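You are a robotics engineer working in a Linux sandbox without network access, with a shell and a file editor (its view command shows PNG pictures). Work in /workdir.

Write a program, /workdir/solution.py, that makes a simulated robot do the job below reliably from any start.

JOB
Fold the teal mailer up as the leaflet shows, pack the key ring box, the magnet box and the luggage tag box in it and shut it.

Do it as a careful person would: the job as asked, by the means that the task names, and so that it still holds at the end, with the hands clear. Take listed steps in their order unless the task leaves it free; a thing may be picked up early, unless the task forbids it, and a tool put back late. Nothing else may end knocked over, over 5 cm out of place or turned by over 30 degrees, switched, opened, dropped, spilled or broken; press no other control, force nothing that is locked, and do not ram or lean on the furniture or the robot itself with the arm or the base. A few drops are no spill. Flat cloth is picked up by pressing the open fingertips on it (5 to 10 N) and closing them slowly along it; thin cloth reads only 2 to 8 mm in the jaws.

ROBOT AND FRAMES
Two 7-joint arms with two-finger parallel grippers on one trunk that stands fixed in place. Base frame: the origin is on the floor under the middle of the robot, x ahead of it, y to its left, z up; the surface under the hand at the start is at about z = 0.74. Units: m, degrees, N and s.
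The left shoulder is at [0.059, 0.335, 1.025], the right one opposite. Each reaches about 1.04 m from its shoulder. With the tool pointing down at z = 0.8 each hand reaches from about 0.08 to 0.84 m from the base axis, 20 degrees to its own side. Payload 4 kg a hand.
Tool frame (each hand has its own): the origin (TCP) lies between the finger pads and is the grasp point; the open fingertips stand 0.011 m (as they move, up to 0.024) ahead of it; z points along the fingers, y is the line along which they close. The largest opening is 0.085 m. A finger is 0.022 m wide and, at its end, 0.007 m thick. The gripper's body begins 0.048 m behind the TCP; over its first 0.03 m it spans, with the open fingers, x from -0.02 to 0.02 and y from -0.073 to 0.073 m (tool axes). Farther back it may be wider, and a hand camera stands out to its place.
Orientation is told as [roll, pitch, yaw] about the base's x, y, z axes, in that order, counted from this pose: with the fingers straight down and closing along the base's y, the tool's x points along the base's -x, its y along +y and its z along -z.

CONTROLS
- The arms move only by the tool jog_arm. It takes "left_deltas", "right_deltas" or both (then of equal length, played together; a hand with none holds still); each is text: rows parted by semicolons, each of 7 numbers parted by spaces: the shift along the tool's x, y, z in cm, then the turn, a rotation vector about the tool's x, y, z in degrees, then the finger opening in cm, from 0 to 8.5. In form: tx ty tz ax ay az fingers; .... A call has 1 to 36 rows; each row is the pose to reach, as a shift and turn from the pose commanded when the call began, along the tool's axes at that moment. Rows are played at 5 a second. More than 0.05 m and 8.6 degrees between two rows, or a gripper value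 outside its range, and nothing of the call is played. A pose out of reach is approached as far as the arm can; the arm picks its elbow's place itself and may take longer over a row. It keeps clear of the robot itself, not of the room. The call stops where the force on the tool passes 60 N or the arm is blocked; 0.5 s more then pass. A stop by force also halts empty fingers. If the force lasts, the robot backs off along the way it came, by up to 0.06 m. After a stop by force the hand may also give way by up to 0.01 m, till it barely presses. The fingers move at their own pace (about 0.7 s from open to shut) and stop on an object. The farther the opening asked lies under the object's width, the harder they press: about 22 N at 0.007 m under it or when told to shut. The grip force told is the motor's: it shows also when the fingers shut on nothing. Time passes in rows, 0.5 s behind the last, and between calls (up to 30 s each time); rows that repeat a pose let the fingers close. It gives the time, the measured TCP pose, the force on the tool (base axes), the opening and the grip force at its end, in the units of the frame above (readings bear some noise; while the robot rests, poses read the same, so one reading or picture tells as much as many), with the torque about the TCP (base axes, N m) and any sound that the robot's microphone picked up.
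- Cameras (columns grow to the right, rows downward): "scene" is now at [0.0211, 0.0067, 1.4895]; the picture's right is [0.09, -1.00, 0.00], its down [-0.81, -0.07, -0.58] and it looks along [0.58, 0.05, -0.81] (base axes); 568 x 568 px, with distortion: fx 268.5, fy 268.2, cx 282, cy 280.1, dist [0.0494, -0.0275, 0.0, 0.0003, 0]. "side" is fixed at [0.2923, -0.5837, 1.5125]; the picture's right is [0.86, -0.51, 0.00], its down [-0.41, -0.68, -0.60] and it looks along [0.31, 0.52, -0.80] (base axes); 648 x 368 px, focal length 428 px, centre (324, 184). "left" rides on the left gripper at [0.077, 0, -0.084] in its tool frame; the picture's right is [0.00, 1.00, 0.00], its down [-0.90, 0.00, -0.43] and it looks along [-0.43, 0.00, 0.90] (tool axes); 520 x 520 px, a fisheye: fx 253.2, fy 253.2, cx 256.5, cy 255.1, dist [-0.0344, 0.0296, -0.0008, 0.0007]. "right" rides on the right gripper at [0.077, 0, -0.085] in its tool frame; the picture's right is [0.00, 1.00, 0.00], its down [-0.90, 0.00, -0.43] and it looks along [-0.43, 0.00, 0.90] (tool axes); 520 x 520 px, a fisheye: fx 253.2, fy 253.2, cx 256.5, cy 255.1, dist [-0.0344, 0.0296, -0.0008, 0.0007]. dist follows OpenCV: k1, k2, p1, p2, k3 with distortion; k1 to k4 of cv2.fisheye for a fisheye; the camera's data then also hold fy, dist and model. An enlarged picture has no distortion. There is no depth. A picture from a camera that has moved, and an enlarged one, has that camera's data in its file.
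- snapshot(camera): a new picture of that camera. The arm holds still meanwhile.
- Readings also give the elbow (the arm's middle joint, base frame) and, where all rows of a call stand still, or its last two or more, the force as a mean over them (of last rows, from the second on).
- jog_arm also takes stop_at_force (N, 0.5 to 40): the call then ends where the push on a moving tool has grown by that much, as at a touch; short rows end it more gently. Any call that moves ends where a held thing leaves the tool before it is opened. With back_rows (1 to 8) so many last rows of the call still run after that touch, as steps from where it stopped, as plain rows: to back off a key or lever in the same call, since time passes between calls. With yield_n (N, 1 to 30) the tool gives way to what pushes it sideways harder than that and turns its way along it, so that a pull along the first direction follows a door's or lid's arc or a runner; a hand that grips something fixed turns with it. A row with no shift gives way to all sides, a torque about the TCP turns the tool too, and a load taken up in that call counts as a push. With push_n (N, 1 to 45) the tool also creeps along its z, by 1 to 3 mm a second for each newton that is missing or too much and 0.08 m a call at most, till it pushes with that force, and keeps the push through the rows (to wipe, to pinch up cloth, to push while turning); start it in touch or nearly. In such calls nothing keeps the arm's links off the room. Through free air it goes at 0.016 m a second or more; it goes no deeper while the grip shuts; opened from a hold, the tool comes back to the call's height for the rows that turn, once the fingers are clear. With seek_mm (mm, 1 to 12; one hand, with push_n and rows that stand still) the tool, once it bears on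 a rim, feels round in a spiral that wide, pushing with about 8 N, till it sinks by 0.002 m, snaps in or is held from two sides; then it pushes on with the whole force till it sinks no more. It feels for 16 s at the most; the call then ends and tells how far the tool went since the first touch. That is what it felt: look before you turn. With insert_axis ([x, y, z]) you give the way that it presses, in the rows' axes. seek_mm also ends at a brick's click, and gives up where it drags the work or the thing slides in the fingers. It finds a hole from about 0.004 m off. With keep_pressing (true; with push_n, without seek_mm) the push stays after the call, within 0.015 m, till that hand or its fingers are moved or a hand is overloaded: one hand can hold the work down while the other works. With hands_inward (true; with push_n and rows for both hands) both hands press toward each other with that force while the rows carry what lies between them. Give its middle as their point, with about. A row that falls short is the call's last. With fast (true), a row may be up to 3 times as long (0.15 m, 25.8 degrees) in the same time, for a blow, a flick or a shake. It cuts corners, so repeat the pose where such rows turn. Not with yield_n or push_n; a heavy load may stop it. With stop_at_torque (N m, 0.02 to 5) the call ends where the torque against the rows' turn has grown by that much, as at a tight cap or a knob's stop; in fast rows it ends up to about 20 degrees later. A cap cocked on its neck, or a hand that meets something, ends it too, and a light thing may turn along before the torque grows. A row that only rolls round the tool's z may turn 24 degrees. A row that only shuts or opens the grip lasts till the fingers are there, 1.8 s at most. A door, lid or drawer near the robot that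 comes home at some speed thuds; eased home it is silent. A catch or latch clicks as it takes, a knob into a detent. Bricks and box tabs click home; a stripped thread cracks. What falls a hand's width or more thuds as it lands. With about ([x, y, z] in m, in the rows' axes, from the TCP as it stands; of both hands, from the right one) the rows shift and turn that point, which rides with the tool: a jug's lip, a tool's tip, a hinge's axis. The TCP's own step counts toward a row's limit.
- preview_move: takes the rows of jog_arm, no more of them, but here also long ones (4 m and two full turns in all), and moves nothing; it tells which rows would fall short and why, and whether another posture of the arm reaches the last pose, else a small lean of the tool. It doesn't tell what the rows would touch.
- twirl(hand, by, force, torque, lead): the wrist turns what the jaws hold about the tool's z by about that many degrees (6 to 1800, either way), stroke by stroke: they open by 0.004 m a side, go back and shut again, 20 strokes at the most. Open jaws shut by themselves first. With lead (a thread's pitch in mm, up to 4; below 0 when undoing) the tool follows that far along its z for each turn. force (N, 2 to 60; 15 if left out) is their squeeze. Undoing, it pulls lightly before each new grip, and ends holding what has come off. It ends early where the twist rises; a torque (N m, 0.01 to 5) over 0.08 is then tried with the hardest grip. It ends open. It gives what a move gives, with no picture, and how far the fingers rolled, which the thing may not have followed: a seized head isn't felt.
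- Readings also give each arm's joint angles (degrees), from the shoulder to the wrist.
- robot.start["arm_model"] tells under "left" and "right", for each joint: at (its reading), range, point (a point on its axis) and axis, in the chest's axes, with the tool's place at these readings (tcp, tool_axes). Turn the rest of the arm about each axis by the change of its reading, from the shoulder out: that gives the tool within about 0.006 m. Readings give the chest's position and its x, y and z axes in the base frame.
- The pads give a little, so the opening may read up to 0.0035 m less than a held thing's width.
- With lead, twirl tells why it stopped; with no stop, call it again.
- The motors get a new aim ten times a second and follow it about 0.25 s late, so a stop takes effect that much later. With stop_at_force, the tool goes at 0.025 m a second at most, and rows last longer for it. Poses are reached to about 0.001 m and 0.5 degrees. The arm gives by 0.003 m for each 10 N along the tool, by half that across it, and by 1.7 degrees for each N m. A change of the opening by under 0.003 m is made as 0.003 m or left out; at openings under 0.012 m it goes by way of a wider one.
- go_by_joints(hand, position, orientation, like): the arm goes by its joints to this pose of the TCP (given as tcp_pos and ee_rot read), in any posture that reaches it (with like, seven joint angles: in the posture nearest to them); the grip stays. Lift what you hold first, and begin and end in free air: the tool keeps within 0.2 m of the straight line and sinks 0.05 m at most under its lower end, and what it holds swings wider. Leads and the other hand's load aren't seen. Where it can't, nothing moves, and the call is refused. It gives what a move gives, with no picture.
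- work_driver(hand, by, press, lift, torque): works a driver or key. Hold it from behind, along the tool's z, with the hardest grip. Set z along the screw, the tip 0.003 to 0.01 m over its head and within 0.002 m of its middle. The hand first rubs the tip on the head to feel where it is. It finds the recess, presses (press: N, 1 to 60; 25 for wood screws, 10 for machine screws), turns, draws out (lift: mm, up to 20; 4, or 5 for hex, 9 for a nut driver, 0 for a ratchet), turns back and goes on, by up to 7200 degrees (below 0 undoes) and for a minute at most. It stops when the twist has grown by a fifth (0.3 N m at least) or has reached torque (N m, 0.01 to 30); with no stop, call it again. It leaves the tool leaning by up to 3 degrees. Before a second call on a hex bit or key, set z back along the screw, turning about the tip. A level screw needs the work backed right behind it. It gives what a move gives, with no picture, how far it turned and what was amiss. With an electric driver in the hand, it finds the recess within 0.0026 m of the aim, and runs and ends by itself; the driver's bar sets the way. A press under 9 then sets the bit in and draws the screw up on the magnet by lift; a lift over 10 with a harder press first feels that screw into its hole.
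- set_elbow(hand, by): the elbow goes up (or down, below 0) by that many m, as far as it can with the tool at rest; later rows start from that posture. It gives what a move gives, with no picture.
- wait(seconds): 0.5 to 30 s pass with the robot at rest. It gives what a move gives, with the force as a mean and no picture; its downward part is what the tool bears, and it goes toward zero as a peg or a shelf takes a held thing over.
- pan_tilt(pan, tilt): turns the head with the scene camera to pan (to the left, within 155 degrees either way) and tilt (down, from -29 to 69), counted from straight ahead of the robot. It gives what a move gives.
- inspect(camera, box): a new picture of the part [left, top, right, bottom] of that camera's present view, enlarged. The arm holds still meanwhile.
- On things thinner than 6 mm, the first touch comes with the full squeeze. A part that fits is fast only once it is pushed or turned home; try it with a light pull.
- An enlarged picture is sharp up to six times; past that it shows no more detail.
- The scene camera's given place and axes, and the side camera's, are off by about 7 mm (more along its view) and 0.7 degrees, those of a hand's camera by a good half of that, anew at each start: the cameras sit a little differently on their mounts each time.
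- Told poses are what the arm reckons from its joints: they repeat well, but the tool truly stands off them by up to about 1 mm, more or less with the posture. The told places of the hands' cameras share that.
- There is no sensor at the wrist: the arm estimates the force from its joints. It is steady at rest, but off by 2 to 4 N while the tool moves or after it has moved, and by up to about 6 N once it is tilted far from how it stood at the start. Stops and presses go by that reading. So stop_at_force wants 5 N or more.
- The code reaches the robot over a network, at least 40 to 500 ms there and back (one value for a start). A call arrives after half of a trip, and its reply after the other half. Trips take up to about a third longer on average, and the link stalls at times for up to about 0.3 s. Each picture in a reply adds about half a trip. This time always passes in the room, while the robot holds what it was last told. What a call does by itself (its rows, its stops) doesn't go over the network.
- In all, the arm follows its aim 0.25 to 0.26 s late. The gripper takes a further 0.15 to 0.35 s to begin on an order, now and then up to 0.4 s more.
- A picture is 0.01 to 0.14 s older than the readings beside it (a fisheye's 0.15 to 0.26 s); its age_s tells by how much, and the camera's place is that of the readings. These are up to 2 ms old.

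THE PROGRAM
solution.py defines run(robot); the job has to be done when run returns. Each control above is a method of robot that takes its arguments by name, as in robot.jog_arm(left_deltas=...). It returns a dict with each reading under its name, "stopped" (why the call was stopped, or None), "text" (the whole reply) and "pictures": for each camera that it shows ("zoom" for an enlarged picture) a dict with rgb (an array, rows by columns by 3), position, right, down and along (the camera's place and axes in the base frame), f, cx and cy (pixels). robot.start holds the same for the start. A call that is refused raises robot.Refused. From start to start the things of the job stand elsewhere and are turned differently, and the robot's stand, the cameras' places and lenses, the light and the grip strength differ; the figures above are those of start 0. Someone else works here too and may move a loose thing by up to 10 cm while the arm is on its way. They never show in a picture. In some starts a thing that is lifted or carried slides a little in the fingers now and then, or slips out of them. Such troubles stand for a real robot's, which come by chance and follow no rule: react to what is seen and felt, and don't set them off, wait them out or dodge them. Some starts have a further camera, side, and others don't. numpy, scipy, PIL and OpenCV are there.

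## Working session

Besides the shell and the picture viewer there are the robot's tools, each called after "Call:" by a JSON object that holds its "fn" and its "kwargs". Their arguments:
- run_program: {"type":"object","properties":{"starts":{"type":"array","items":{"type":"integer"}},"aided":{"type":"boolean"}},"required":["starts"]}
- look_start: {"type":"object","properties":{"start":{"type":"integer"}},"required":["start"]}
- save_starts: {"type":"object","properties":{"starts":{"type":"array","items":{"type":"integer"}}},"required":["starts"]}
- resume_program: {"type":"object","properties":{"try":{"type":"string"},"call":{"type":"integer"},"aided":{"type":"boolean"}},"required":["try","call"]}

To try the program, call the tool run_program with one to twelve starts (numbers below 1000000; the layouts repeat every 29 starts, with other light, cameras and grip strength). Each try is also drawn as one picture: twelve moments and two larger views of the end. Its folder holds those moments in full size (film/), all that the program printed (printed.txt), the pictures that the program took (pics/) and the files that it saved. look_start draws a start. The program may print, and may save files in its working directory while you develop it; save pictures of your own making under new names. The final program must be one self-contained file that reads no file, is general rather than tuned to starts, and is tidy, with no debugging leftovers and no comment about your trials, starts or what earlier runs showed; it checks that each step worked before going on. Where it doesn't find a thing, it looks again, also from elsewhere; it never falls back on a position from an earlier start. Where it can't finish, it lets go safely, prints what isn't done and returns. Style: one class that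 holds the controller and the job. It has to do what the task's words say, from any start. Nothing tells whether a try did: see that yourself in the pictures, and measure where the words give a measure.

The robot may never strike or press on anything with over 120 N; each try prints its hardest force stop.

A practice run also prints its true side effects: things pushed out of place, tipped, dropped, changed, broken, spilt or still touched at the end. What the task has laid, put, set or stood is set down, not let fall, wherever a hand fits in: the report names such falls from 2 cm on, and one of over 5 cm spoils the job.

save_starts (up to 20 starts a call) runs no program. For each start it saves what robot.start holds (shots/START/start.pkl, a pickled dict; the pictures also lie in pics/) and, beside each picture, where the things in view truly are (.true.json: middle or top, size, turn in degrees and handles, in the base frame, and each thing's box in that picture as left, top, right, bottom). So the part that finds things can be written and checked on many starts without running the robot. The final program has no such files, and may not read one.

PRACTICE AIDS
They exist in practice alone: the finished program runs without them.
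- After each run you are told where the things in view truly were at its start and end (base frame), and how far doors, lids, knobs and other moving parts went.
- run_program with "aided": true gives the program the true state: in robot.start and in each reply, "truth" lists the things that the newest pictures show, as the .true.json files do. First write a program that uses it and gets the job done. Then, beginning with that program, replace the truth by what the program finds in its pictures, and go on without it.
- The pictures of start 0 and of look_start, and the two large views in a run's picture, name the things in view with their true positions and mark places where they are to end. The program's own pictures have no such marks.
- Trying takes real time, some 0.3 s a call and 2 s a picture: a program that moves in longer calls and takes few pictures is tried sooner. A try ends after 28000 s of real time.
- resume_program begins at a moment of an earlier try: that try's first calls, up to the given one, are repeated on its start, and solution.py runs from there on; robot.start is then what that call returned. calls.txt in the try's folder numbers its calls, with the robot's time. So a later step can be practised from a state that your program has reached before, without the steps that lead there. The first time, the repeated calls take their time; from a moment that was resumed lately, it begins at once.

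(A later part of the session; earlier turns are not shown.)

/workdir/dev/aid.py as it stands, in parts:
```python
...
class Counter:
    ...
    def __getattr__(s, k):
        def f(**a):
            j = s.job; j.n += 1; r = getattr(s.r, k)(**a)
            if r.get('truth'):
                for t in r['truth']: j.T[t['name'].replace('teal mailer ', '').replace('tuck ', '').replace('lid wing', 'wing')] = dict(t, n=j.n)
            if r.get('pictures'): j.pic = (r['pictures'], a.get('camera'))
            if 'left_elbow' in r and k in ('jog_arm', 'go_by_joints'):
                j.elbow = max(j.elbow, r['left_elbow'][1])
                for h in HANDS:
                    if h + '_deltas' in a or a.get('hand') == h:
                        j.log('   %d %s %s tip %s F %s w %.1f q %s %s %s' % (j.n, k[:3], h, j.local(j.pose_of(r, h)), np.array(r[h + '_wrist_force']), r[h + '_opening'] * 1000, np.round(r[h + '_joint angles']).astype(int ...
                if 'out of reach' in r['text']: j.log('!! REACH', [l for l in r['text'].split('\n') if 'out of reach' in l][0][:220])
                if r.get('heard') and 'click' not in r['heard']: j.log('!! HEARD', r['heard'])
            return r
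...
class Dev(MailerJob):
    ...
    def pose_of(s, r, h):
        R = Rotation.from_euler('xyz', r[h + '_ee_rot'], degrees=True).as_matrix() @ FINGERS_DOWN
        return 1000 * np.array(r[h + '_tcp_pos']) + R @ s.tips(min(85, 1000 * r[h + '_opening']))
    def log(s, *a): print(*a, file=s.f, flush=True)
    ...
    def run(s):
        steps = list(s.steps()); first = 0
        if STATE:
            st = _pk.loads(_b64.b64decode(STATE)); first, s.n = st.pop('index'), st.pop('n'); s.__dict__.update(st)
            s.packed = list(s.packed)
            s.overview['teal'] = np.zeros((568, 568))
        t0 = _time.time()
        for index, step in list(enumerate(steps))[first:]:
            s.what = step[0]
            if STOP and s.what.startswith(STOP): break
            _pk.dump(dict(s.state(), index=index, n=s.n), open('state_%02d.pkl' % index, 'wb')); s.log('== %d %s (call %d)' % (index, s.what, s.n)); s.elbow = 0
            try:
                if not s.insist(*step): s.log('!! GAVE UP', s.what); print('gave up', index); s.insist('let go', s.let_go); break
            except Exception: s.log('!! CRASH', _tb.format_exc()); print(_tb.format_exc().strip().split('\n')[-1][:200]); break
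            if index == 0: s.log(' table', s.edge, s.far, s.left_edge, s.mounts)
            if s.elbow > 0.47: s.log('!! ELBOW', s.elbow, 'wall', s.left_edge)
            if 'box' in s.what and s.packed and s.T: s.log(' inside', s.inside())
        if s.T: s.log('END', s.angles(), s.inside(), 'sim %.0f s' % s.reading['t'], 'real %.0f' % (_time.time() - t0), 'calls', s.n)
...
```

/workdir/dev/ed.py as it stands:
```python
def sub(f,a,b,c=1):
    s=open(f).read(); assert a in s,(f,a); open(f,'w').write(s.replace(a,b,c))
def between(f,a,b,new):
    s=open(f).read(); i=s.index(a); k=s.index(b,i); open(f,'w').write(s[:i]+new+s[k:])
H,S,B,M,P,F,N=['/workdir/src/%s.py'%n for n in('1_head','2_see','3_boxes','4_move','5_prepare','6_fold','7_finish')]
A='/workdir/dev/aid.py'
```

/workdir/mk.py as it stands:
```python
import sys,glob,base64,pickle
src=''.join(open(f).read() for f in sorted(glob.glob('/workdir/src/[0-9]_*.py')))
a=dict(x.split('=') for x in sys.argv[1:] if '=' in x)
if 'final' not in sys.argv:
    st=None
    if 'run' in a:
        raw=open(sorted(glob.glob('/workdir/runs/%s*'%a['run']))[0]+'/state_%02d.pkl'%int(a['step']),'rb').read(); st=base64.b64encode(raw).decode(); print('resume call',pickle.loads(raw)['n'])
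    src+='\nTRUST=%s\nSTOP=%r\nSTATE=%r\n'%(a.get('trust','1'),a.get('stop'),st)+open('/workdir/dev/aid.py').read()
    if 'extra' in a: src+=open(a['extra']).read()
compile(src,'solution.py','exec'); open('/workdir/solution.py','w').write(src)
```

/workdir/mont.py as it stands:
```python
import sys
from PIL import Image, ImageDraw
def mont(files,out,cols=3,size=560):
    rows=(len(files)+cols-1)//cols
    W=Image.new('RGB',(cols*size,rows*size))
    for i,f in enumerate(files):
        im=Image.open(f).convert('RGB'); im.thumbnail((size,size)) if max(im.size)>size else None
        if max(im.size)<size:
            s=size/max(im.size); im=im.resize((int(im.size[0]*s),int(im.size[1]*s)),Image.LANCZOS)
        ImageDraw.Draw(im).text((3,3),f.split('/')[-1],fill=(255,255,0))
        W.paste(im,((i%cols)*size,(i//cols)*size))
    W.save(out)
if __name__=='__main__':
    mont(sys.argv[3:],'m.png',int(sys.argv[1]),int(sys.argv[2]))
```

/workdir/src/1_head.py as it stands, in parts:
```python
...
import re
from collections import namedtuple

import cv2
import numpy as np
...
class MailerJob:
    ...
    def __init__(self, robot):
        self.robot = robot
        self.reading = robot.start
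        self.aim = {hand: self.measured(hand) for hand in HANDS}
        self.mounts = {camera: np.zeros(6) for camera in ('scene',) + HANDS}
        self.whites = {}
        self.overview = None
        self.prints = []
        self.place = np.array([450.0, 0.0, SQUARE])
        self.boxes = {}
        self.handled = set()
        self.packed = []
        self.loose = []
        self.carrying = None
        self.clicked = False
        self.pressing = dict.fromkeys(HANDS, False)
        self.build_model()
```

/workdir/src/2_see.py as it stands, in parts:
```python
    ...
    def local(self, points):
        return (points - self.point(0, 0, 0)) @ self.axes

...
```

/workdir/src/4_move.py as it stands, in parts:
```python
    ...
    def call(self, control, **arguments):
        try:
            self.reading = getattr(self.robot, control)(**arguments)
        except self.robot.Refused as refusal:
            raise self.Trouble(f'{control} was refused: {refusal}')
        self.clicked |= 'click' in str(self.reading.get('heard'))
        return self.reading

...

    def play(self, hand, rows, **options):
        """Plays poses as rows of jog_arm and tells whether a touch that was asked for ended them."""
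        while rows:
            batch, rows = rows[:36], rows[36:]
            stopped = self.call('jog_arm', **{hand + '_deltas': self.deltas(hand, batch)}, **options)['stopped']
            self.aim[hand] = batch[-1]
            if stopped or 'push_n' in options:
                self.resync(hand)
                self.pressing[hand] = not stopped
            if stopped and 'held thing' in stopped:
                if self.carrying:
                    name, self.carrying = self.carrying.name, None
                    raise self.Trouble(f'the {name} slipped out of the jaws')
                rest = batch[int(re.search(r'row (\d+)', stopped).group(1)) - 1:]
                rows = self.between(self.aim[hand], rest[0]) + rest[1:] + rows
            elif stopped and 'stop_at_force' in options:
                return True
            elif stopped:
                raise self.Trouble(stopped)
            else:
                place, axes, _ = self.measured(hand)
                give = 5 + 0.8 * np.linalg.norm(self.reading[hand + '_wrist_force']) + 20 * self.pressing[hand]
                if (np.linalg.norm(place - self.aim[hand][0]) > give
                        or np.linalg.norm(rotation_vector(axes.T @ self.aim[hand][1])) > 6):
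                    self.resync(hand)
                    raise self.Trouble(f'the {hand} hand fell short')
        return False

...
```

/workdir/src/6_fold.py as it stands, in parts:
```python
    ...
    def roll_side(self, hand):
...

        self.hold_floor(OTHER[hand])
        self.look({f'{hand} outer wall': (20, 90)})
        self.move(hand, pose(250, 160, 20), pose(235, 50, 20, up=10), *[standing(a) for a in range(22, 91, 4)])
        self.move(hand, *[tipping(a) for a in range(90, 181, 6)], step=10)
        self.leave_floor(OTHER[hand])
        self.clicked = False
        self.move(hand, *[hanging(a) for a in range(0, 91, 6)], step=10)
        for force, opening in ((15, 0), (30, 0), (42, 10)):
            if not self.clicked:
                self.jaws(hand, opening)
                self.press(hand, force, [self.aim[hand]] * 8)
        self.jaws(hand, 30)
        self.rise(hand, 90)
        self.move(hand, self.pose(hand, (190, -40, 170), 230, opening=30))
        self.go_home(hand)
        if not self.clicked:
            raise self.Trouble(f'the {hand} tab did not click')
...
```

```bash
cd /workdir && cat > sh.sh <<'EOF'
#!/bin/bash
# sh.sh RUN FROMSTEP : log from a step on, compact
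sed -n "/^== $2 /,\$p" /workdir/runs/$1*/log.txt | grep -v "^!! CRASH\|^  File\|^    [a-zA-Z^~ ]*[a-zA-Z^~]" | sed 's/stopped in row/stop/; s/(\(left\|right\) hand): the force on the tool changed by as.*//' | cut -c1-${W:-200}
EOF
chmod +x sh.sh; ./sh.sh 050 20 | sed -n '14,200p'
```

```text
   322 jog right tip [136.7  -4.5 108.8] F [-0.8 -0.7 -0.9] w 60.0 q [-34  44 -60 109  30  39 143]  
 @ 322 r [137.  -5. 109.] F [-6.  7. 30.] [-1. -1. -1.] [494. -53. -90.] bw=90 fw=84 lbe=86 lfe=90 low=38 rbe=89 rfe=91 riw=4 row=86 rwt=5
   323 jog right tip [108.6   8.4 103.8] F [-1.4 -2.5  0. ] w 60.0 q [-24  37 -50 117  38  22 132]  
 @ 323 r [109.   8. 104.] F [-6.  8. 30.] [-1. -2.  0.] [494. -53. -90.] bw=90 fw=84 lbe=86 lfe=90 low=38 rbe=90 rfe=91 riw=13 row=90 rwt=17
   324 jog right tip [85.5 22.4 84.5] F [-0.4 -0.5  0.3] w 60.0 q [ 16  29  -2 127  43  -9 118]  
 @ 324 r [86. 22. 85.] F [-6.  8. 30.] [-0. -0.  0.] [494. -53. -90.] bw=90 fw=84 lbe=86 lfe=90 low=38 rbe=90 rfe=91 riw=12 row=90 rwt=53
   325 jog right tip [80.6 31.6 64.5] F [-0.7 -0.1 -1.1] w 60.5 q [ 38  36  21 134  24 -29 130]  
 @ 325 r [81. 32. 64.] F [-6.  7. 30.] [-1. -0. -1.] [494. -53. -90.] bw=90 fw=84 lbe=86 lfe=90 low=38 rbe=90 rfe=91 riw=10 row=90 rwt=81
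   326 jog left tip [-28.5 -10.9  95.8] F [-1.   1.2 -1.1] w 0.0 q [ 15  42 -37  93  30  44 118]  
 @ 326 l [-28. -11.  96.] F [-1.  1. -1.] [-0.  1. -1.] [494. -53. -90.] bw=90 fw=84 rbe=90 rfe=91 riw=10 row=90 rwt=81
   327 jog left tip [-190.8  -40.7  170.7] F [-1.2  0.3 -0.1] w 0.0 q [-13  26 -41 104   7  50 111]  
 @ 327 l [-191.  -41.  171.] F [-1.  0. -0.] [-1.  0. -1.] [494. -53. -90.] bw=90 fw=84 rbe=90 rfe=91 riw=9 row=90 rwt=82
   328 jog left tip [-190.2  -40.7  236.6] F [-1.2  0.3 -0.2] w 0.0 q [-14  21 -42  97   2  61 114]  
 @ 328 l [-190.  -41.  237.] F [-1.  0. -0.] [-1.  0. -1.] [494. -53. -90.] bw=90 fw=84 lbe=86 rbe=90 rfe=91 riw=9 row=90 rwt=82
   329 go_ left tip [-392.3 -139.8  316.5] F [-1.1  0.4 -0.2] w 0.0 q [-30  -2 -26 102  -1  80  94]  
   330 jog right tip [74.3 29.8 47.2] F [-0.4  0.2  1.4] w 53.1 q [ 62  42  36 128   8 -12 132]  
 @ 330 r [74. 30. 47.] F [-0.  1. -0.] [-0.  0.  1.] [494. -50. -90.] bw=90 fw=84 lbe=86 rbe=90 rfe=91 riw=27 row=90 rwt=92
   331 jog right tip [85.6 29.8 25.3] F [-0.9  2.8  0.5] w 31.2 q [ 61  45  36 129   8 -17 132]  
 @ 331 r [86. 30. 25.] F [-1.  1.  0.] [-1.  3.  0.] [495. -52. -90.] bw=90 fw=84 lbe=86 rbe=90 rfe=90 riw=61 row=90 rwt=93
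   332 jog right tip [93.8 30.  25.3] F [-1.8  3.2  7.7] w 11.5 q [ 59  44  35 131   9 -20 132]  
 @ 332 r [94. 30. 25.] F [-1.  1. -0.] [-2.  3.  8.] [494. -51. -89.] bw=89 fw=84 lbe=86 rbe=90 rfe=90 riw=108 row=90 rwt=70
   333 jog right tip [94.5 30.2 22.9] F [-1.7  1.8  1.7] w 9.1 q [ 59  45  35 130   9 -19 132]  
 @ 333 r [95. 30. 23.] F [-1.  0.  0.] [-2.  2.  2.] [494. -50. -90.] bw=89 fw=84 lbe=86 rbe=90 rfe=90 riw=110 row=90 rwt=70
   334 jog right tip [94.5 30.4 22.9] F [-3.3  0.6 14.5] w 9.1 q [ 59  45  35 131   9 -20 132]  
 @ 334 r [95. 30. 23.] F [-1.  1.  0.] [-3.  1. 14.] [494. -50. -90.] bw=89 fw=84 lbe=86 rbe=90 rfe=90 riw=109 row=90 rwt=71
   335 jog right tip [94.5 30.5 22.8] F [-3.1  0.7 14.3] w 9.1 q [ 59  45  35 131   9 -20 132]  
 @ 335 r [95. 31. 23.] F [-1.  1. -0.] [-3.  1. 14.] [494. -50. -90.] bw=89 fw=84 lbe=86 rbe=90 rfe=90 riw=109 row=90 rwt=71
   336 jog right tip [94.5 31.5 16.4] F [-6.  -1.1 26.1] w 9.6 q [ 60  47  36 131   8 -22 132]  click
 @ 336 r [95. 32. 16.] F [-1.  1. -0.] [-6. -1. 26.] [495. -50. -90.] bw=89 fw=88 lbe=86 rbe=89 rfe=89 riw=94 row=90 rwt=87
   337 jog right tip [93.7 29.4 12.2] F [-4.8  0.1 22.4] w 30.1 q [ 58  46  34 130   9 -20 131]  
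 @ 337 r [94. 29. 12.] F [-1.  1.  0.] [-5.  0. 22.] [495. -50. -90.] bw=89 fw=88 lbe=86 rbe=90 rfe=90 riw=86 row=90 rwt=94
   338 jog right tip [94.8 31.1 91.7] F [-1.6  0.5 -2.3] w 30.1 q [ 62  33  38 128  14  -6 133]  
 @ 338 r [95. 31. 92.] F [-1.  1.  0.] [-2.  0. -2.] [494. -51. -90.] bw=89 fw=88 lbe=86 rbe=89 rfe=89 riw=85 row=90 rwt=94
   339 jog right tip [176.3 -29.6 159.3] F [-0.6  0.2 -1.4] w 30.1 q [ 32  20  21 108  -6  48 137]  
 @ 339 r [176. -30. 159.] F [-1.  1.  0.] [-1.  0. -1.] [494. -51. -90.] bw=89 fw=88 rbe=89 rfe=89 riw=85 row=90 rwt=94
   340 jog right tip [189.5 -40.4 169.6] F [-0.8 -0.2 -0.7] w 30.1 q [ 29  20  22 105  -9  56 137]  
 @ 340 r [190. -40. 170.] F [-1.  1.  1.] [-1. -0. -1.] [494. -51. -90.] bw=89 fw=88 rbe=89 rfe=89 riw=85 row=90 rwt=94
   341 jog right tip [189.6 -39.9 236.4] F [-0.6 -1.2 -1.6] w 30.1 q [ 30  16  22  98  -6  68 134]  
 @ 341 r [190. -40. 236.] F [-1.  1.  1.] [-1. -1. -2.] [494. -51. -90.] bw=89 fw=88 rbe=89 rfe=89 riw=85 row=90 rwt=94
   342 go_ right tip [ 287.8 -144.8  315.9] F [ 0.2  0.1 -2. ] w 30.1 q [-26  -2 -23 102  -1  80  93]  
== 21 roll l (call 342)
 look 343 x1 [494. -51. -90.] err [0.4 0.5 0.7] q 0.97 {} tilt 0 | bw=89 fw=88 lbe=86 lfe=90 low=38 rbe=89 rfe=89 riw=85 row=90 rwt=94
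   344 jog right tip [170.2 -54.8 192.1] F [-0.3 -1.2 -0.5] w 0.0 q [-18  19 -32 106  -2  54 123]  
 @ 344 r [170. -55. 192.] F [-1.  1.  0.] [-0. -1. -0.] [494. -51. -90.] bw=89 fw=88 rbe=89 rfe=89 riw=85 row=90 rwt=94
   345 jog right tip [149.7 -39.3 170.4] F [-0.8 -1.2 -1.3] w 0.0 q [-17  24 -33 105   0  52 127]  
 @ 345 r [150. -39. 170.] F [-1.  1. -0.] [-1. -1. -1.] [494. -51. -90.] bw=89 fw=88 rbe=89 rfe=89 riw=85 row=90 rwt=94
   346 jog right tip [ 25.9  -7.7 111.1] F [-1.2 -1.  -2.2] w 0.0 q [  3  34 -34 102  21  40 134]  
 @ 346 r [ 26.  -8. 111.] F [-1.  1.  0.] [-1. -1. -2.] [494. -51. -90.] bw=89 fw=88 rbe=89 rfe=89 riw=85 row=90 rwt=94
 look 347 x1 [494. -51. -90.] err [0.4 0.2 0.6] q 0.95 {} tilt 0 | bw=89 fw=88 lbe=86 lfe=90 low=38 rbe=89 rfe=89 riw=85 row=90 rwt=94
   348 jog right tip [26.1 -7.1 13.5] F [-0.5 -1.7 -1.3] w 0.0 q [  9  44 -26 107  27  25 130]  
 @ 348 r [26. -7. 13.] F [-1.  0. -0.] [-0. -2. -1.] [494. -51. -90.] bw=89 fw=88 lbe=86 lfe=90 rbe=89 rfe=89 riw=85 row=90 rwt=94
   349 jog right tip [26.3 -7.1  3.9] F [-0.8 -2.2  1.2] w 0.0 q [ 10  45 -25 107  28  24 129] stop 9 
   350 jog right tip [26.2 -6.9  3.1] F [-7.4 -7.6 29.7] w 0.0 q [ 10  45 -25 107  28  23 129]  
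 @ 350 r [26. -7.  3.] F [-1.  0. -0.] [-7. -8. 30.] [494. -51. -90.] bw=89 fw=88 lbe=86 lfe=90 rbe=89 rfe=89 riw=85 row=90 rwt=94
 look 351 x1 [494. -51. -90.] err [0.3 0.4 0.6] q 0.97 {} tilt 0 | bw=89 fw=88 lbe=86 lfe=90 low=38 rbe=89 rfe=89 riw=85 row=90 rwt=94
 look 352 x1 [494. -51. -90.] err [0.3 0.4 0.6] q 0.97 {} tilt 0 | bw=89 fw=88 lbe=86 lfe=90 low=38 rbe=89 rfe=89 riw=85 row=90 rwt=94
   353 jog left tip [-337.5  -71.6  234.4] F [-2.4  2.1 -0.3] w 60.5 q [-27   8 -29 111  -6  56 137]  
 @ 353 l [-337.  -72.  234.] F [-2.  2. -0.] [-7. -8. 30.] [495. -51. -90.] bw=89 fw=88 lbe=86 lfe=90 rbe=89 rfe=89 riw=85 row=90 rwt=94
   354 jog left tip [-283.4   -5.6  148.5] F [-1.9  0.8 -0.2] w 60.5 q [-34  32 -46 108   4  42 171]  
 @ 354 l [-283.   -6.  149.] F [-2.  1. -0.] [-7. -8. 30.] [495. -51. -90.] bw=89 fw=88 lbe=86 lfe=90 rbe=89 rfe=89 riw=85 row=90 rwt=94
   355 jog left tip [-247.7   -5.1   36.6] F [-1.2  2.3 -0.7] w 60.5 q [-26  46 -44 113  26  25 151]  
 @ 355 l [-248.   -5.   37.] F [-1.  2. -1.] [-7. -7. 30.] [495. -51. -90.] bw=89 fw=88 lfe=90 rbe=89 rfe=89 riw=85 row=90 rwt=94
   356 jog left tip [-215.3   -4.6   79.5] F [-1.9  0.9 -0.9] w 60.5 q [-24  42 -48 111  22  30 148]  
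 @ 356 l [-215.   -5.   80.] F [-2.  1. -1.] [-7. -7. 29.] [495. -51. -90.] bw=89 fw=88 low=52 rbe=89 rfe=89 riw=85 row=90 rwt=94
   357 jog left tip [-169.6   -5.6  104.7] F [-0.6  1.8 -0.5] w 60.5 q [-18  40 -48 108  21  33 143]  
 @ 357 l [-170.   -6.  105.] F [-1.  2. -0.] [-7. -7. 29.] [495. -51. -90.] bw=89 fw=88 liw=3 lwt=4 rbe=89 rfe=89 riw=85 row=90 rwt=94
   358 jog left tip [-136.5   -5.6  109. ] F [-2.   1.7 -0.5] w 60.5 q [-13  40 -47 106  21  34 140]  
 @ 358 l [-137.   -6.  109.] F [-2.  2. -0.] [-7. -7. 29.] [495. -51. -90.] bw=89 fw=88 liw=4 low=86 lwt=5 rbe=89 rfe=89 riw=85 row=90 rwt=94
   359 jog left tip [-108.     7.7  104.2] F [-2.1  2.8  0.9] w 60.0 q [  1  34 -34 112  28  19 127]  
 @ 359 l [-108.    8.  104.] F [-2.  3.  1.] [-7. -7. 29.] [495. -51. -90.] bw=89 fw=88 liw=13 low=90 lwt=16 rbe=89 rfe=89 riw=85 row=90 rwt=94
   360 jog left tip [-85.   21.5  84.2] F [-1.9  0.6  2.3] w 60.5 q [ 38  32   6 120  34  -4 111]  
 @ 360 l [-85.  21.  84.] F [-2.  1.  2.] [-7. -8. 31.] [495. -51. -90.] bw=89 fw=88 lbe=90 liw=12 low=90 lwt=53 rbe=89 rfe=89 riw=85 row=90
   361 jog left tip [-79.4  30.9  64.6] F [-1.9  0.5  2.3] w 60.5 q [ 60  40  30 125  22 -19 114]  
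 @ 361 l [-79.  31.  65.] F [-2.  0.  2.] [-6. -8. 31.] [495. -51. -90.] bw=89 fw=88 lbe=90 lfe=90 liw=11 low=90 lwt=80 rfe=89 riw=85 row=90
   362 jog right tip [25.1 -7.6 97.4] F [ 1.4 -0.9 -0.9] w 0.0 q [  4  36 -34 103  23  38 133]  
 @ 362 r [25. -8. 97.] F [-2.  1.  2.] [ 1. -1. -1.] [495. -51. -90.] bw=89 lbe=90 lfe=90 liw=10 low=90 lwt=81 rwt=94
   363 jog right tip [190.6 -40.3 169.7] F [-1.6 -0.8 -0.3] w 0.0 q [-24  24 -35 106   0  52 132]  
 @ 363 r [191. -40. 170.] F [-2.  1.  1.] [-2. -1. -0.] [495. -51. -90.] bw=89 fw=88 lbe=90 lfe=90 liw=9 low=90 lwt=82
   364 jog right tip [191.4 -39.9 235.9] F [-0.4  0.8 -1.4] w 0.0 q [-26  19 -37  98  -2  64 132]  
 @ 364 r [191. -40. 236.] F [-1.  0.  1.] [-0.  1. -1.] [495. -51. -90.] bw=89 fw=88 lbe=90 lfe=90 liw=9 low=90 lwt=82 rwt=94
   365 go_ right tip [ 287.4 -147.5  315.7] F [ 0.  -0.5 -0.9] w 0.0 q [-30  -2 -26 102  -1  80  94]  
   366 jog left tip [-73.4  28.8  47.4] F [-2.1 -0.2  1.9] w 53.6 q [ 74  46  38 115  17   3 112]  
 @ 366 l [-73.  29.  47.] F [-2. -0.  2.] [-0. -0. -1.] [495. -58. -90.] bw=89 fw=88 lbe=89 lfe=90 liw=23 low=89 lwt=98 riw=85
   367 jog left tip [-84.7  28.8  25.6] F [-0.6  1.   2.3] w 30.7 q [ 73  48  38 117  17  -2 111]  
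 @ 367 l [-85.  29.  26.] F [-1.  1.  2.] [ 0. -1. -1.] [496. -51. -89.] bw=89 fw=88 lbe=89 lfe=90 liw=56 low=89 lwt=98 riw=85
   368 jog left tip [-91.3  28.8  22.9] F [-1.7 -1.8  5.1] w 17.6 q [ 72  48  38 118  17  -4 111]  
 @ 368 l [-91.  29.  23.] F [-2. -2.  5.] [ 0. -1. -1.] [497. -51. -89.] bw=89 fw=88 lbe=89 lfe=89 liw=94 low=89 lwt=76 riw=85
   369 jog left tip [-94.3  28.7  22.8] F [-2.  -0.7  6. ] w 9.1 q [ 73  49  38 118  17  -3 111]  
 @ 369 l [-94.  29.  23.] F [-2. -1.  6.] [ 0. -1. -1.] [497. -52. -89.] bw=89 fw=88 lbe=90 lfe=90 liw=110 low=90 lwt=71 riw=85
   370 jog left tip [-94.1  28.8  22.7] F [-3.8  1.4 14.9] w 9.1 q [ 73  49  38 118  17  -3 111]  
 @ 370 l [-94.  29.  23.] F [-4.  1. 15.] [ 0. -1. -1.] [497. -52. -89.] bw=89 fw=88 lbe=90 lfe=90 liw=108 low=90 lwt=72 riw=85
   371 jog left tip [-94.1  28.9  22.6] F [-3.7  1.4 14.9] w 9.1 q [ 73  49  39 118  17  -3 111]  
 @ 371 l [-94.  29.  23.] F [-4.  1. 15.] [-0. -1. -1.] [497. -52. -89.] bw=89 fw=88 lbe=90 lfe=90 liw=108 low=90 lwt=73 riw=85
   372 jog left tip [-94.   29.5  18.2] F [-6.9  3.5 31.5] w 9.6 q [ 74  50  40 118  16  -5 110]  click
 @ 372 l [-94.  30.  18.] F [-7.  4. 32.] [ 0. -1. -1.] [497. -52. -89.] bw=89 fw=89 lbe=90 lfe=90 liw=96 low=90 lwt=84 riw=85
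   373 jog left tip [-92.7  26.3  12.2] F [-6.7  1.6 19.4] w 30.4 q [ 72  50  37 118  17  -4 110]  
 @ 373 l [-93.  26.  12.] F [-7.  2. 19.] [-0. -1. -1.] [497. -52. -89.] bw=90 fw=89 lbe=90 lfe=90 liw=86 low=90 lwt=94 rbe=89 riw=85
   374 jog left tip [-94.7  29.9  93.4] F [-2.5  0.9 -1. ] w 30.4 q [ 72  38  37 116  21   8 112]  
 @ 374 l [-95.  30.  93.] F [-2.  1. -1.] [ 0. -1. -1.] [497. -51. -89.] bw=90 fw=89 lbe=89 lfe=89 liw=85 low=90 lwt=94 rwt=94
   375 jog left tip [-176.   -31.1  158.7] F [-1.8  0.7 -0.4] w 30.4 q [ 43  24  19 101  -5  52 122]  
 @ 375 l [-176.  -31.  159.] F [-2.  1. -0.] [ 0. -0. -1.] [497. -51. -89.] bw=90 fw=89 lbe=89 lfe=89 liw=85 low=90 lwt=94 rwt=94
   376 jog left tip [-189.4  -41.1  171. ] F [-1.1  0.9 -0.5] w 30.4 q [ 39  24  19  99  -9  58 122]  
 @ 376 l [-189.  -41.  171.] F [-1.  1. -0.] [ 1. -0. -0.] [497. -51. -89.] bw=90 fw=89 lbe=89 lfe=89 liw=85 low=90 lwt=94 rwt=94
   377 jog left tip [-189.5  -40.7  237.8] F [-1.6  1.5 -0.9] w 30.4 q [ 39  20  18  92  -6  70 120]  
 @ 377 l [-189.  -41.  238.] F [-2.  2. -1.] [ 0. -0. -0.] [497. -51. -89.] bw=90 fw=89 lbe=89 lfe=89 liw=85 low=90 lwt=94
   378 go_ left tip [-392.8 -140.9  316.4] F [-1.4  0.7  0.4] w 30.4 q [-27  -2 -24 102  -1  80  94]  
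!! ELBOW 0.4701 wall 632.0
END bw=90 fw=89 lbe=89 lfe=89 liw=85 low=90 lwt=94 rbe=89 rfe=89 riw=85 row=90 rwt=94 {'krb': [-368, 83, 8, 89, 0], 'mb': [367, 117, 8, 89, 0], 'ltb': [-414, -98, 8, 69, 0]} sim 902 s real 222 calls 3
```

```bash
cd /workdir && grep -n "ELBOW\| table" runs/046_start*/log.txt | cut -c1-120; ./sh.sh 046_start10 15 | head -24; cat dev/geo.py | head -70
```

```text
runs/046_start0/log.txt:1:== 0 survey the table (call 0)
runs/046_start0/log.txt:16: table 298.0 748.0 584.0 {'scene': array([ 0.5, -6.5, -2.9, -0.2,  0.4,  0. ]), 'left': array
runs/046_start0/log.txt:244:!! ELBOW 0.503 wall 584.0
runs/046_start1/log.txt:1:== 0 survey the table (call 0)
runs/046_start1/log.txt:16: table 294.0 744.0 632.0 {'scene': array([-2.6,  8.1,  1.2, -0.2,  0.6, -0.3]), 'left': array
runs/046_start1/log.txt:244:!! ELBOW 0.5049 wall 632.0
runs/046_start10/log.txt:1:== 0 survey the table (call 0)
runs/046_start10/log.txt:16: table 198.0 648.0 582.0 {'scene': array([8. , 1.8, 9.7, 0.3, 0.4, 0.3]), 'left': array([-0.
runs/046_start6/log.txt:1:== 0 survey the table (call 0)
runs/046_start6/log.txt:17: table 198.0 648.0 684.0 {'scene': array([ 5.5,  2.6,  3.7,  0.9, -0.1,  0.6]), 'left': array
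runs/046_start6/log.txt:56:!! ELBOW 0.4928 wall 684.0
runs/046_start6/log.txt:237:!! ELBOW 0.5181 wall 684.0
runs/046_start6/log.txt:248:!! ELBOW 0.4758 wall 684.0
runs/046_start6/log.txt:343:!! ELBOW 0.5291 wall 684.0
== 15 fold the left back ear in (call 217)
   218 jog left tip [-26.8  -7.3 220.4] F [-1.6  0.9  1.7] w 0.0 q [ 13  30 -42  87  21  59 121]  
   219 go_ left tip [-391.  -101.7  315.6] F [-0.8 -1.1 -0.5] w 0.0 q [-22  -2 -19 102  -1  80  93]  
 look 220 x1 [458.  -49.  -88.9] err [0.6 0.4 0.1] q 0.96 {'rfe': (94, 89)} tilt 0 | bw=81 fw=84 lbe=-24 lfe=-20 rbe=86 rfe=89
   221 jog right tip [149.5 -40.4 169. ] F [0.4 0.5 0.1] w 0.0 q [-17  20 -33 110  -3  50 129]  
   222 jog right tip [ 24.9  -9.7 108. ] F [-1.1 -1.6  0.5] w 0.0 q [  5  31 -34 108  20  36 133]  
 look 223 x1 [458.  -49.  -88.9] err [0.6 0.2 0.1] q 0.99 {'rfe': (94, 89)} tilt 0 | bw=81 fw=84 lbe=-24 lfe=-20 rbe=86 rfe=89
   224 jog right tip [ 26.2 -10.1  10.4] F [-0.1 -0.7  0.5] w 0.0 q [ 12  41 -24 113  28  20 127]  
   225 jog right tip [ 25.9 -10.1   3.9] F [-1.6 -0.8  2.9] w 0.0 q [ 12  42 -23 113  28  19 126] stop 7 
   226 jog right tip [ 26.  -10.1   3.1] F [-7.6 -5.4 30.8] w 0.0 q [ 12  42 -24 113  29  19 126]  
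 look 227 x1 [458.  -49.  -88.9] err [0.6 0.2 0.1] q 0.99 {'lbe': (-25, -24), 'rfe': (102, 89)} tilt 0 | bw=81 fw=84 lbe=-24 lfe=-20 rbe=86 rfe=89
   228 jog left tip [-106.6  106.7   14.9] F [-1.  -0.6  0.4] w 0.0 q [-19  64 -35  94 -37  33 134]  
   229 jog left tip [-118.7   38.6   20.7] F [0.2 0.2 1.5] w 0.0 q [-31  67 -51 116 -37   5 155] stop 20 (left hand): the arm was blocked (upper arm on somet 
!! TROUBLE 229 fold the left back ear in | stop 20 (left hand): the arm was blocked (upper arm on something outside); the commanded pose is now the measured one
   230 jog left tip [-121.1   29.2   28.5] F [ 0.  -0.5 -0.3] w 0.0 q [-32  65 -50 117 -37   7 154] stop 2 (left hand): the arm was blocked (upper arm on someth 
!! TROUBLE 230 fold the left back ear in | stop 2 (left hand): the arm was blocked (upper arm on something outside); the commanded pose is now the measured one
   231 jog left tip [-123.3   25.3   34.2] F [-0.6  0.4  1.1] w 0.0 q [-32  64 -50 118 -36   8 153] stop 2 (left hand): the arm was blocked (upper arm on someth 
!! TROUBLE 231 fold the left back ear in | stop 2 (left hand): the arm was blocked (upper arm on something outside); the commanded pose is now the measured one
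   232 jog left tip [-125.2   16.3   41.6] F [-1.9 -2.3  0.2] w 0.0 q [-32  62 -50 118 -36  10 152] stop 2 (left hand): the arm was blocked (upper arm on someth 
!! TROUBLE 232 fold the left back ear in | stop 2 (left hand): the arm was blocked (upper arm on something outside); the commanded pose is now the measured one
!! GAVE UP fold the left back ear in
   233 jog left tip [-128.9   13.5   48.8] F [-0.7 -1.   1.1] w 0.0 q [-33  61 -50 118 -36  12 152] stop 2 (left hand): the arm was blocked; the commanded pose  
!! TROUBLE 233 fold the left back ear in | stop 2 (left hand): the arm was blocked; the commanded pose is now the measured one
   234 jog left tip [-129.3    9.    52. ] F [-1.6 -0.5  0.3] w 0.0 q [-33  60 -50 119 -35  12 152] stop 2 (left hand): the arm was blocked (upper arm on someth 
"""offline helpers: arm kinematics, mailer model, gripper clearance"""
import numpy as np, pickle
from scipy.spatial.transform import Rotation as Rot
from lib import *
import cv2
PT=np.array([[.06,.33,-.1284],[.06,.3354,0],[.06,.3417,.2104],[.06,.3353,.4208],[.06,.329,.6292],[.06,.3288,.7351],[.06,.3286,.9025]])
AX=np.array([[0,0,-1.],[0,1,0],[0,0,1],[0,1,0],[0,0,1],[0,1,0],[0,0,1]])
LO=np.array([-175,-126,-175,2,-175,-117,-175.]); HI=np.array([175,126,175,145,175,117,175.])
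def fk(h,q):
    sg=1 if h=='left' else -1
    R=np.eye(3); t=np.array([0,0,1.0249]); P=[];A=[]
    for p,a,x in zip(PT*[1,sg,1],AX*[1,1,sg],np.radians(q)):
        P.append(R@p+t); A.append(R@a)
        K=np.array([[0,-a[2],a[1]],[a[2],0,-a[0]],[-a[1],a[0],0]]); E=np.eye(3)+np.sin(x)*K+(1-np.cos(x))*K@K
        t=t+R@(p-E@p); R=R@E
    return R@np.array([.06,.3286*sg,1.0446])+t,R@np.diag([-1.,-1,1]),np.array(P),np.array(A)
def ik(h,p,R,q0,it=60):
    q=np.array(q0,float)
    for k in range(it):
        t,Q,P,A=fk(h,q); e=np.r_[p-t,0.3*Rot.from_matrix(R@Q.T).as_rotvec()]
        if np.linalg.norm(e)<2e-4: break
        J=np.vstack([np.cross(A,t-P).T,0.3*A.T])
        W=np.ones(7)
        for _ in range(2):
            Jw=J*W; d=W*(Jw.T@np.linalg.solve(Jw@Jw.T+1e-4*np.eye(6),e)); d=np.degrees(d)
            W=np.where(((q>HI-4)&(d>0))|((q<LO+4)&(d<0)),0.03,W)
        d*=min(1,15/np.abs(d).max()); q=np.clip(q+d,LO+1,HI-1)
    return q,np.linalg.norm(e)
READY=[-22,18,-35,98,11,68,-15]
# panels: name -> (parent, pivot, axis, polygon), flat coordinates in mm
def panels():
    P={'floor':(None,None,None,[(-98.2,-51.5),(98.2,-51.5),(98.2,51.5),(-98.2,51.5)]),
     'fw':('floor',(0,-51.5),(-1,0),[(-95,-51.5),(-95,-114.7),(-11,-114.7),(-8,-107),(0,-103.7),(8,-107),(11,-114.7),(95,-114.7),(95,-51.5)]),
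     'bw':('floor',(0,51.5),(1,0),[(-95,51.5),(95,51.5),(95,114.5),(-95,114.5)]),
     'l':('bw',(0,114.5),(1,0),[(-87,114.5),(87,114.5),(87,214.3),(-87,214.3)]),
     'tf':('l',(0,214.3),(1,0),[(-82,214.3),(82,214.3),(82,251),(76,264.5),(63,270.3),(-63,270.3),(-76,264.5),(-82,251)])}
    for n,s in (('r',1),('l',-1)):
        m=lambda pts:[(s*x,y) for x,y in pts]
        ear=[(95,54),(138,54),(141.5,57.5),(141.5,97),(118,110.5),(95,112.5)]
        P[n+'be']=('bw',(95*s,0),(0,-s),m(ear)); P[n+'fe']=('fw',(95*s,0),(0,-s),m([(x,-y) for x,y in ear]))
        P[n+'lw']=('l',(87*s,0),(0,-s),m([(87,117.5),(100,120.5),(114,129),(127,141.5),(140,158),(140,188),(87,207.5)]))
        P[n+'ow']=('floor',(98.2*s,0),(0,-s),m([(98.2,-52.5),(161.3,-52.5),(161.3,52.5),(98.2,52.5)]))
        P[n+'wt']=(n+'ow',(161.3*s,0),(0,-s),m([(161.3,-48.5),(168.1,-48.5),(168.1,48.5),(161.3,48.5)]))
        P[n+'iw']=(n+'wt',(168.1*s,0),(0,-s),m([(168.1,-48.3),(228,-45.3),(228,-11),(231,-9),(231,9),(228,11),(228,45.3),(168.1,48.3)]))
    return P
PAN=panels()
def frames(ang):
    F={}
    for n,(par,piv,ax,_) in PAN.items():
        if par is None: F[n]=(np.eye(3),np.zeros(3)); continue
        R,t=F[par]; E=rv([*ax,0],ang.get(n,0)); p=np.array([*piv,1.5]); F[n]=(R@E,t+R@(p-E@p))
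    return F
SAMP={}
for n,(_,_,_,poly) in PAN.items():
    c=np.array(poly,np.float32); pts=[]
    for a,b in zip(c,np.roll(c,-1,0)): pts+=list(np.linspace(a,b,int(np.linalg.norm(b-a)/2)+2))
    pts+=[(x,y) for x in np.arange(c[:,0].min(),c[:,0].max(),4) for y in np.arange(c[:,1].min(),c[:,1].max(),4) if cv2.pointPolygonTest(c,(float(x),float(y)),False)>0]
    SAMP[n]=np.c_[np.array(pts),np.full(len(pts),1.5)]
def cloud(ang):
    F=frames(ang); return {n:SAMP[n]@F[n][0].T+F[n][1] for n in PAN}
def parts(w):
    """boxes (name, centre, half, rot) in the tool frame, mm"""
    tz=tiplen(w/1000)*1000; h=w/2; B=[]; I=np.eye(3)
    def link(n,a,b,hx,ht):
        a=np.array([0,*a]);b=np.array([0,*b]); d=b-a; L=np.linalg.norm(d); z=d/L
        B.append((n,(a+b)/2,np.array([hx,ht,L/2+ht*0.7]),np.stack([[1,0,0],np.cross(z,[1,0,0]),z],1)))
    f=w/85
    for s in (1,-1):
        B.append(('pad',np.array([0,s*(h+3),tz-19]),np.array([11,3,19]),I))
        B.append(('sup',np.array([0,s*(h+9.5),tz-24]),np.array([8,3.5,17]),I))
```

```bash
cd /workdir && python3 mont.py 4 400 shots/{0,1,3,5,7,10,13,17}/pics/000_scene.png && ls -la m.png
```

```text
-rw-r--r-- 1 agent agent 1543384 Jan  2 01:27 m.png
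```

View /workdir/m.png

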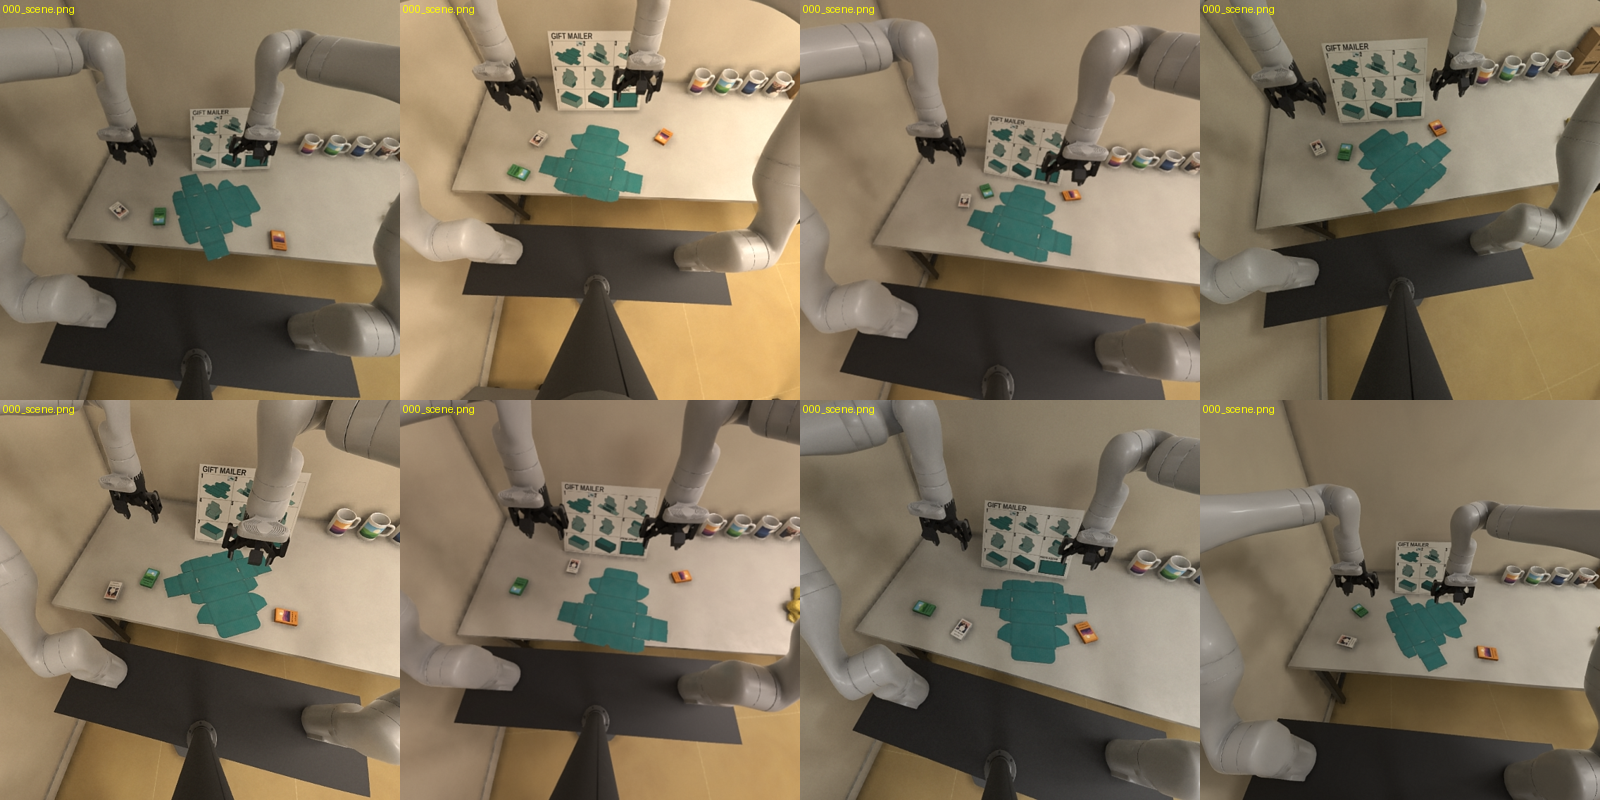

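```bash
cd /workdir && cat > /tmp/e.py <<'EOF'
from ed import *
sub(M,'''    def play(self, hand, rows, **options):
        """Plays poses as rows of jog_arm and tells whether a touch that was asked for ended them."""
        while rows:
            batch, rows = rows[:36], rows[36:]
''','''    def tuck_elbow(self):
        """Raises the left elbow when it comes near the room's wall."""
        if 1000 * self.reading['left_elbow'][1] > self.left_edge - 160:
            with suppress(self.Trouble):
                self.call('set_elbow', hand='left', by=0.2)

    def play(self, hand, rows, **options):
        """Plays poses as rows of jog_arm and tells whether a touch that was asked for ended them."""
        by_wall = hand == 'left' and not options and not self.pressing[hand]
        count = 12 if by_wall else 36
        while rows:
            if by_wall:
                self.tuck_elbow()
            batch, rows = rows[:count], rows[count:]
''')
sub(H,"from collections import namedtuple\n","from collections import namedtuple\nfrom contextlib import suppress\n")
sub(H,"        self.prints = []\n","        self.prints = []\n        self.left_edge = 580.0\n")
sub(F,"""        for force, opening in ((15, 0), (30, 0), (42, 10)):
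""","""        for force, opening in ((32, 0), (40, 10), (44, 0)):
""")
sub(A,"""            if 'left_elbow' in r and k in ('jog_arm', 'go_by_joints'):""","""            if k == 'set_elbow': j.log('   %d elbow %s -> %s %s' % (j.n, np.array(j.reading['left_elbow']) * 1000, np.array(r['left_elbow']) * 1000, r['stopped'] or ''), j.local(j.pose_of(r, 'left')) - j.local(j.pose_of(j.reading, 'left')))
            if 'left_elbow' in r and k in ('jog_arm', 'go_by_joints'):""")
sub(A,"if s.elbow > 0.47:","if 1000 * s.elbow > s.left_edge - 95:")
EOF
PYTHONPATH=dev python3 /tmp/e.py; python3 mk.py trust=1
```

```text
(no output)
```

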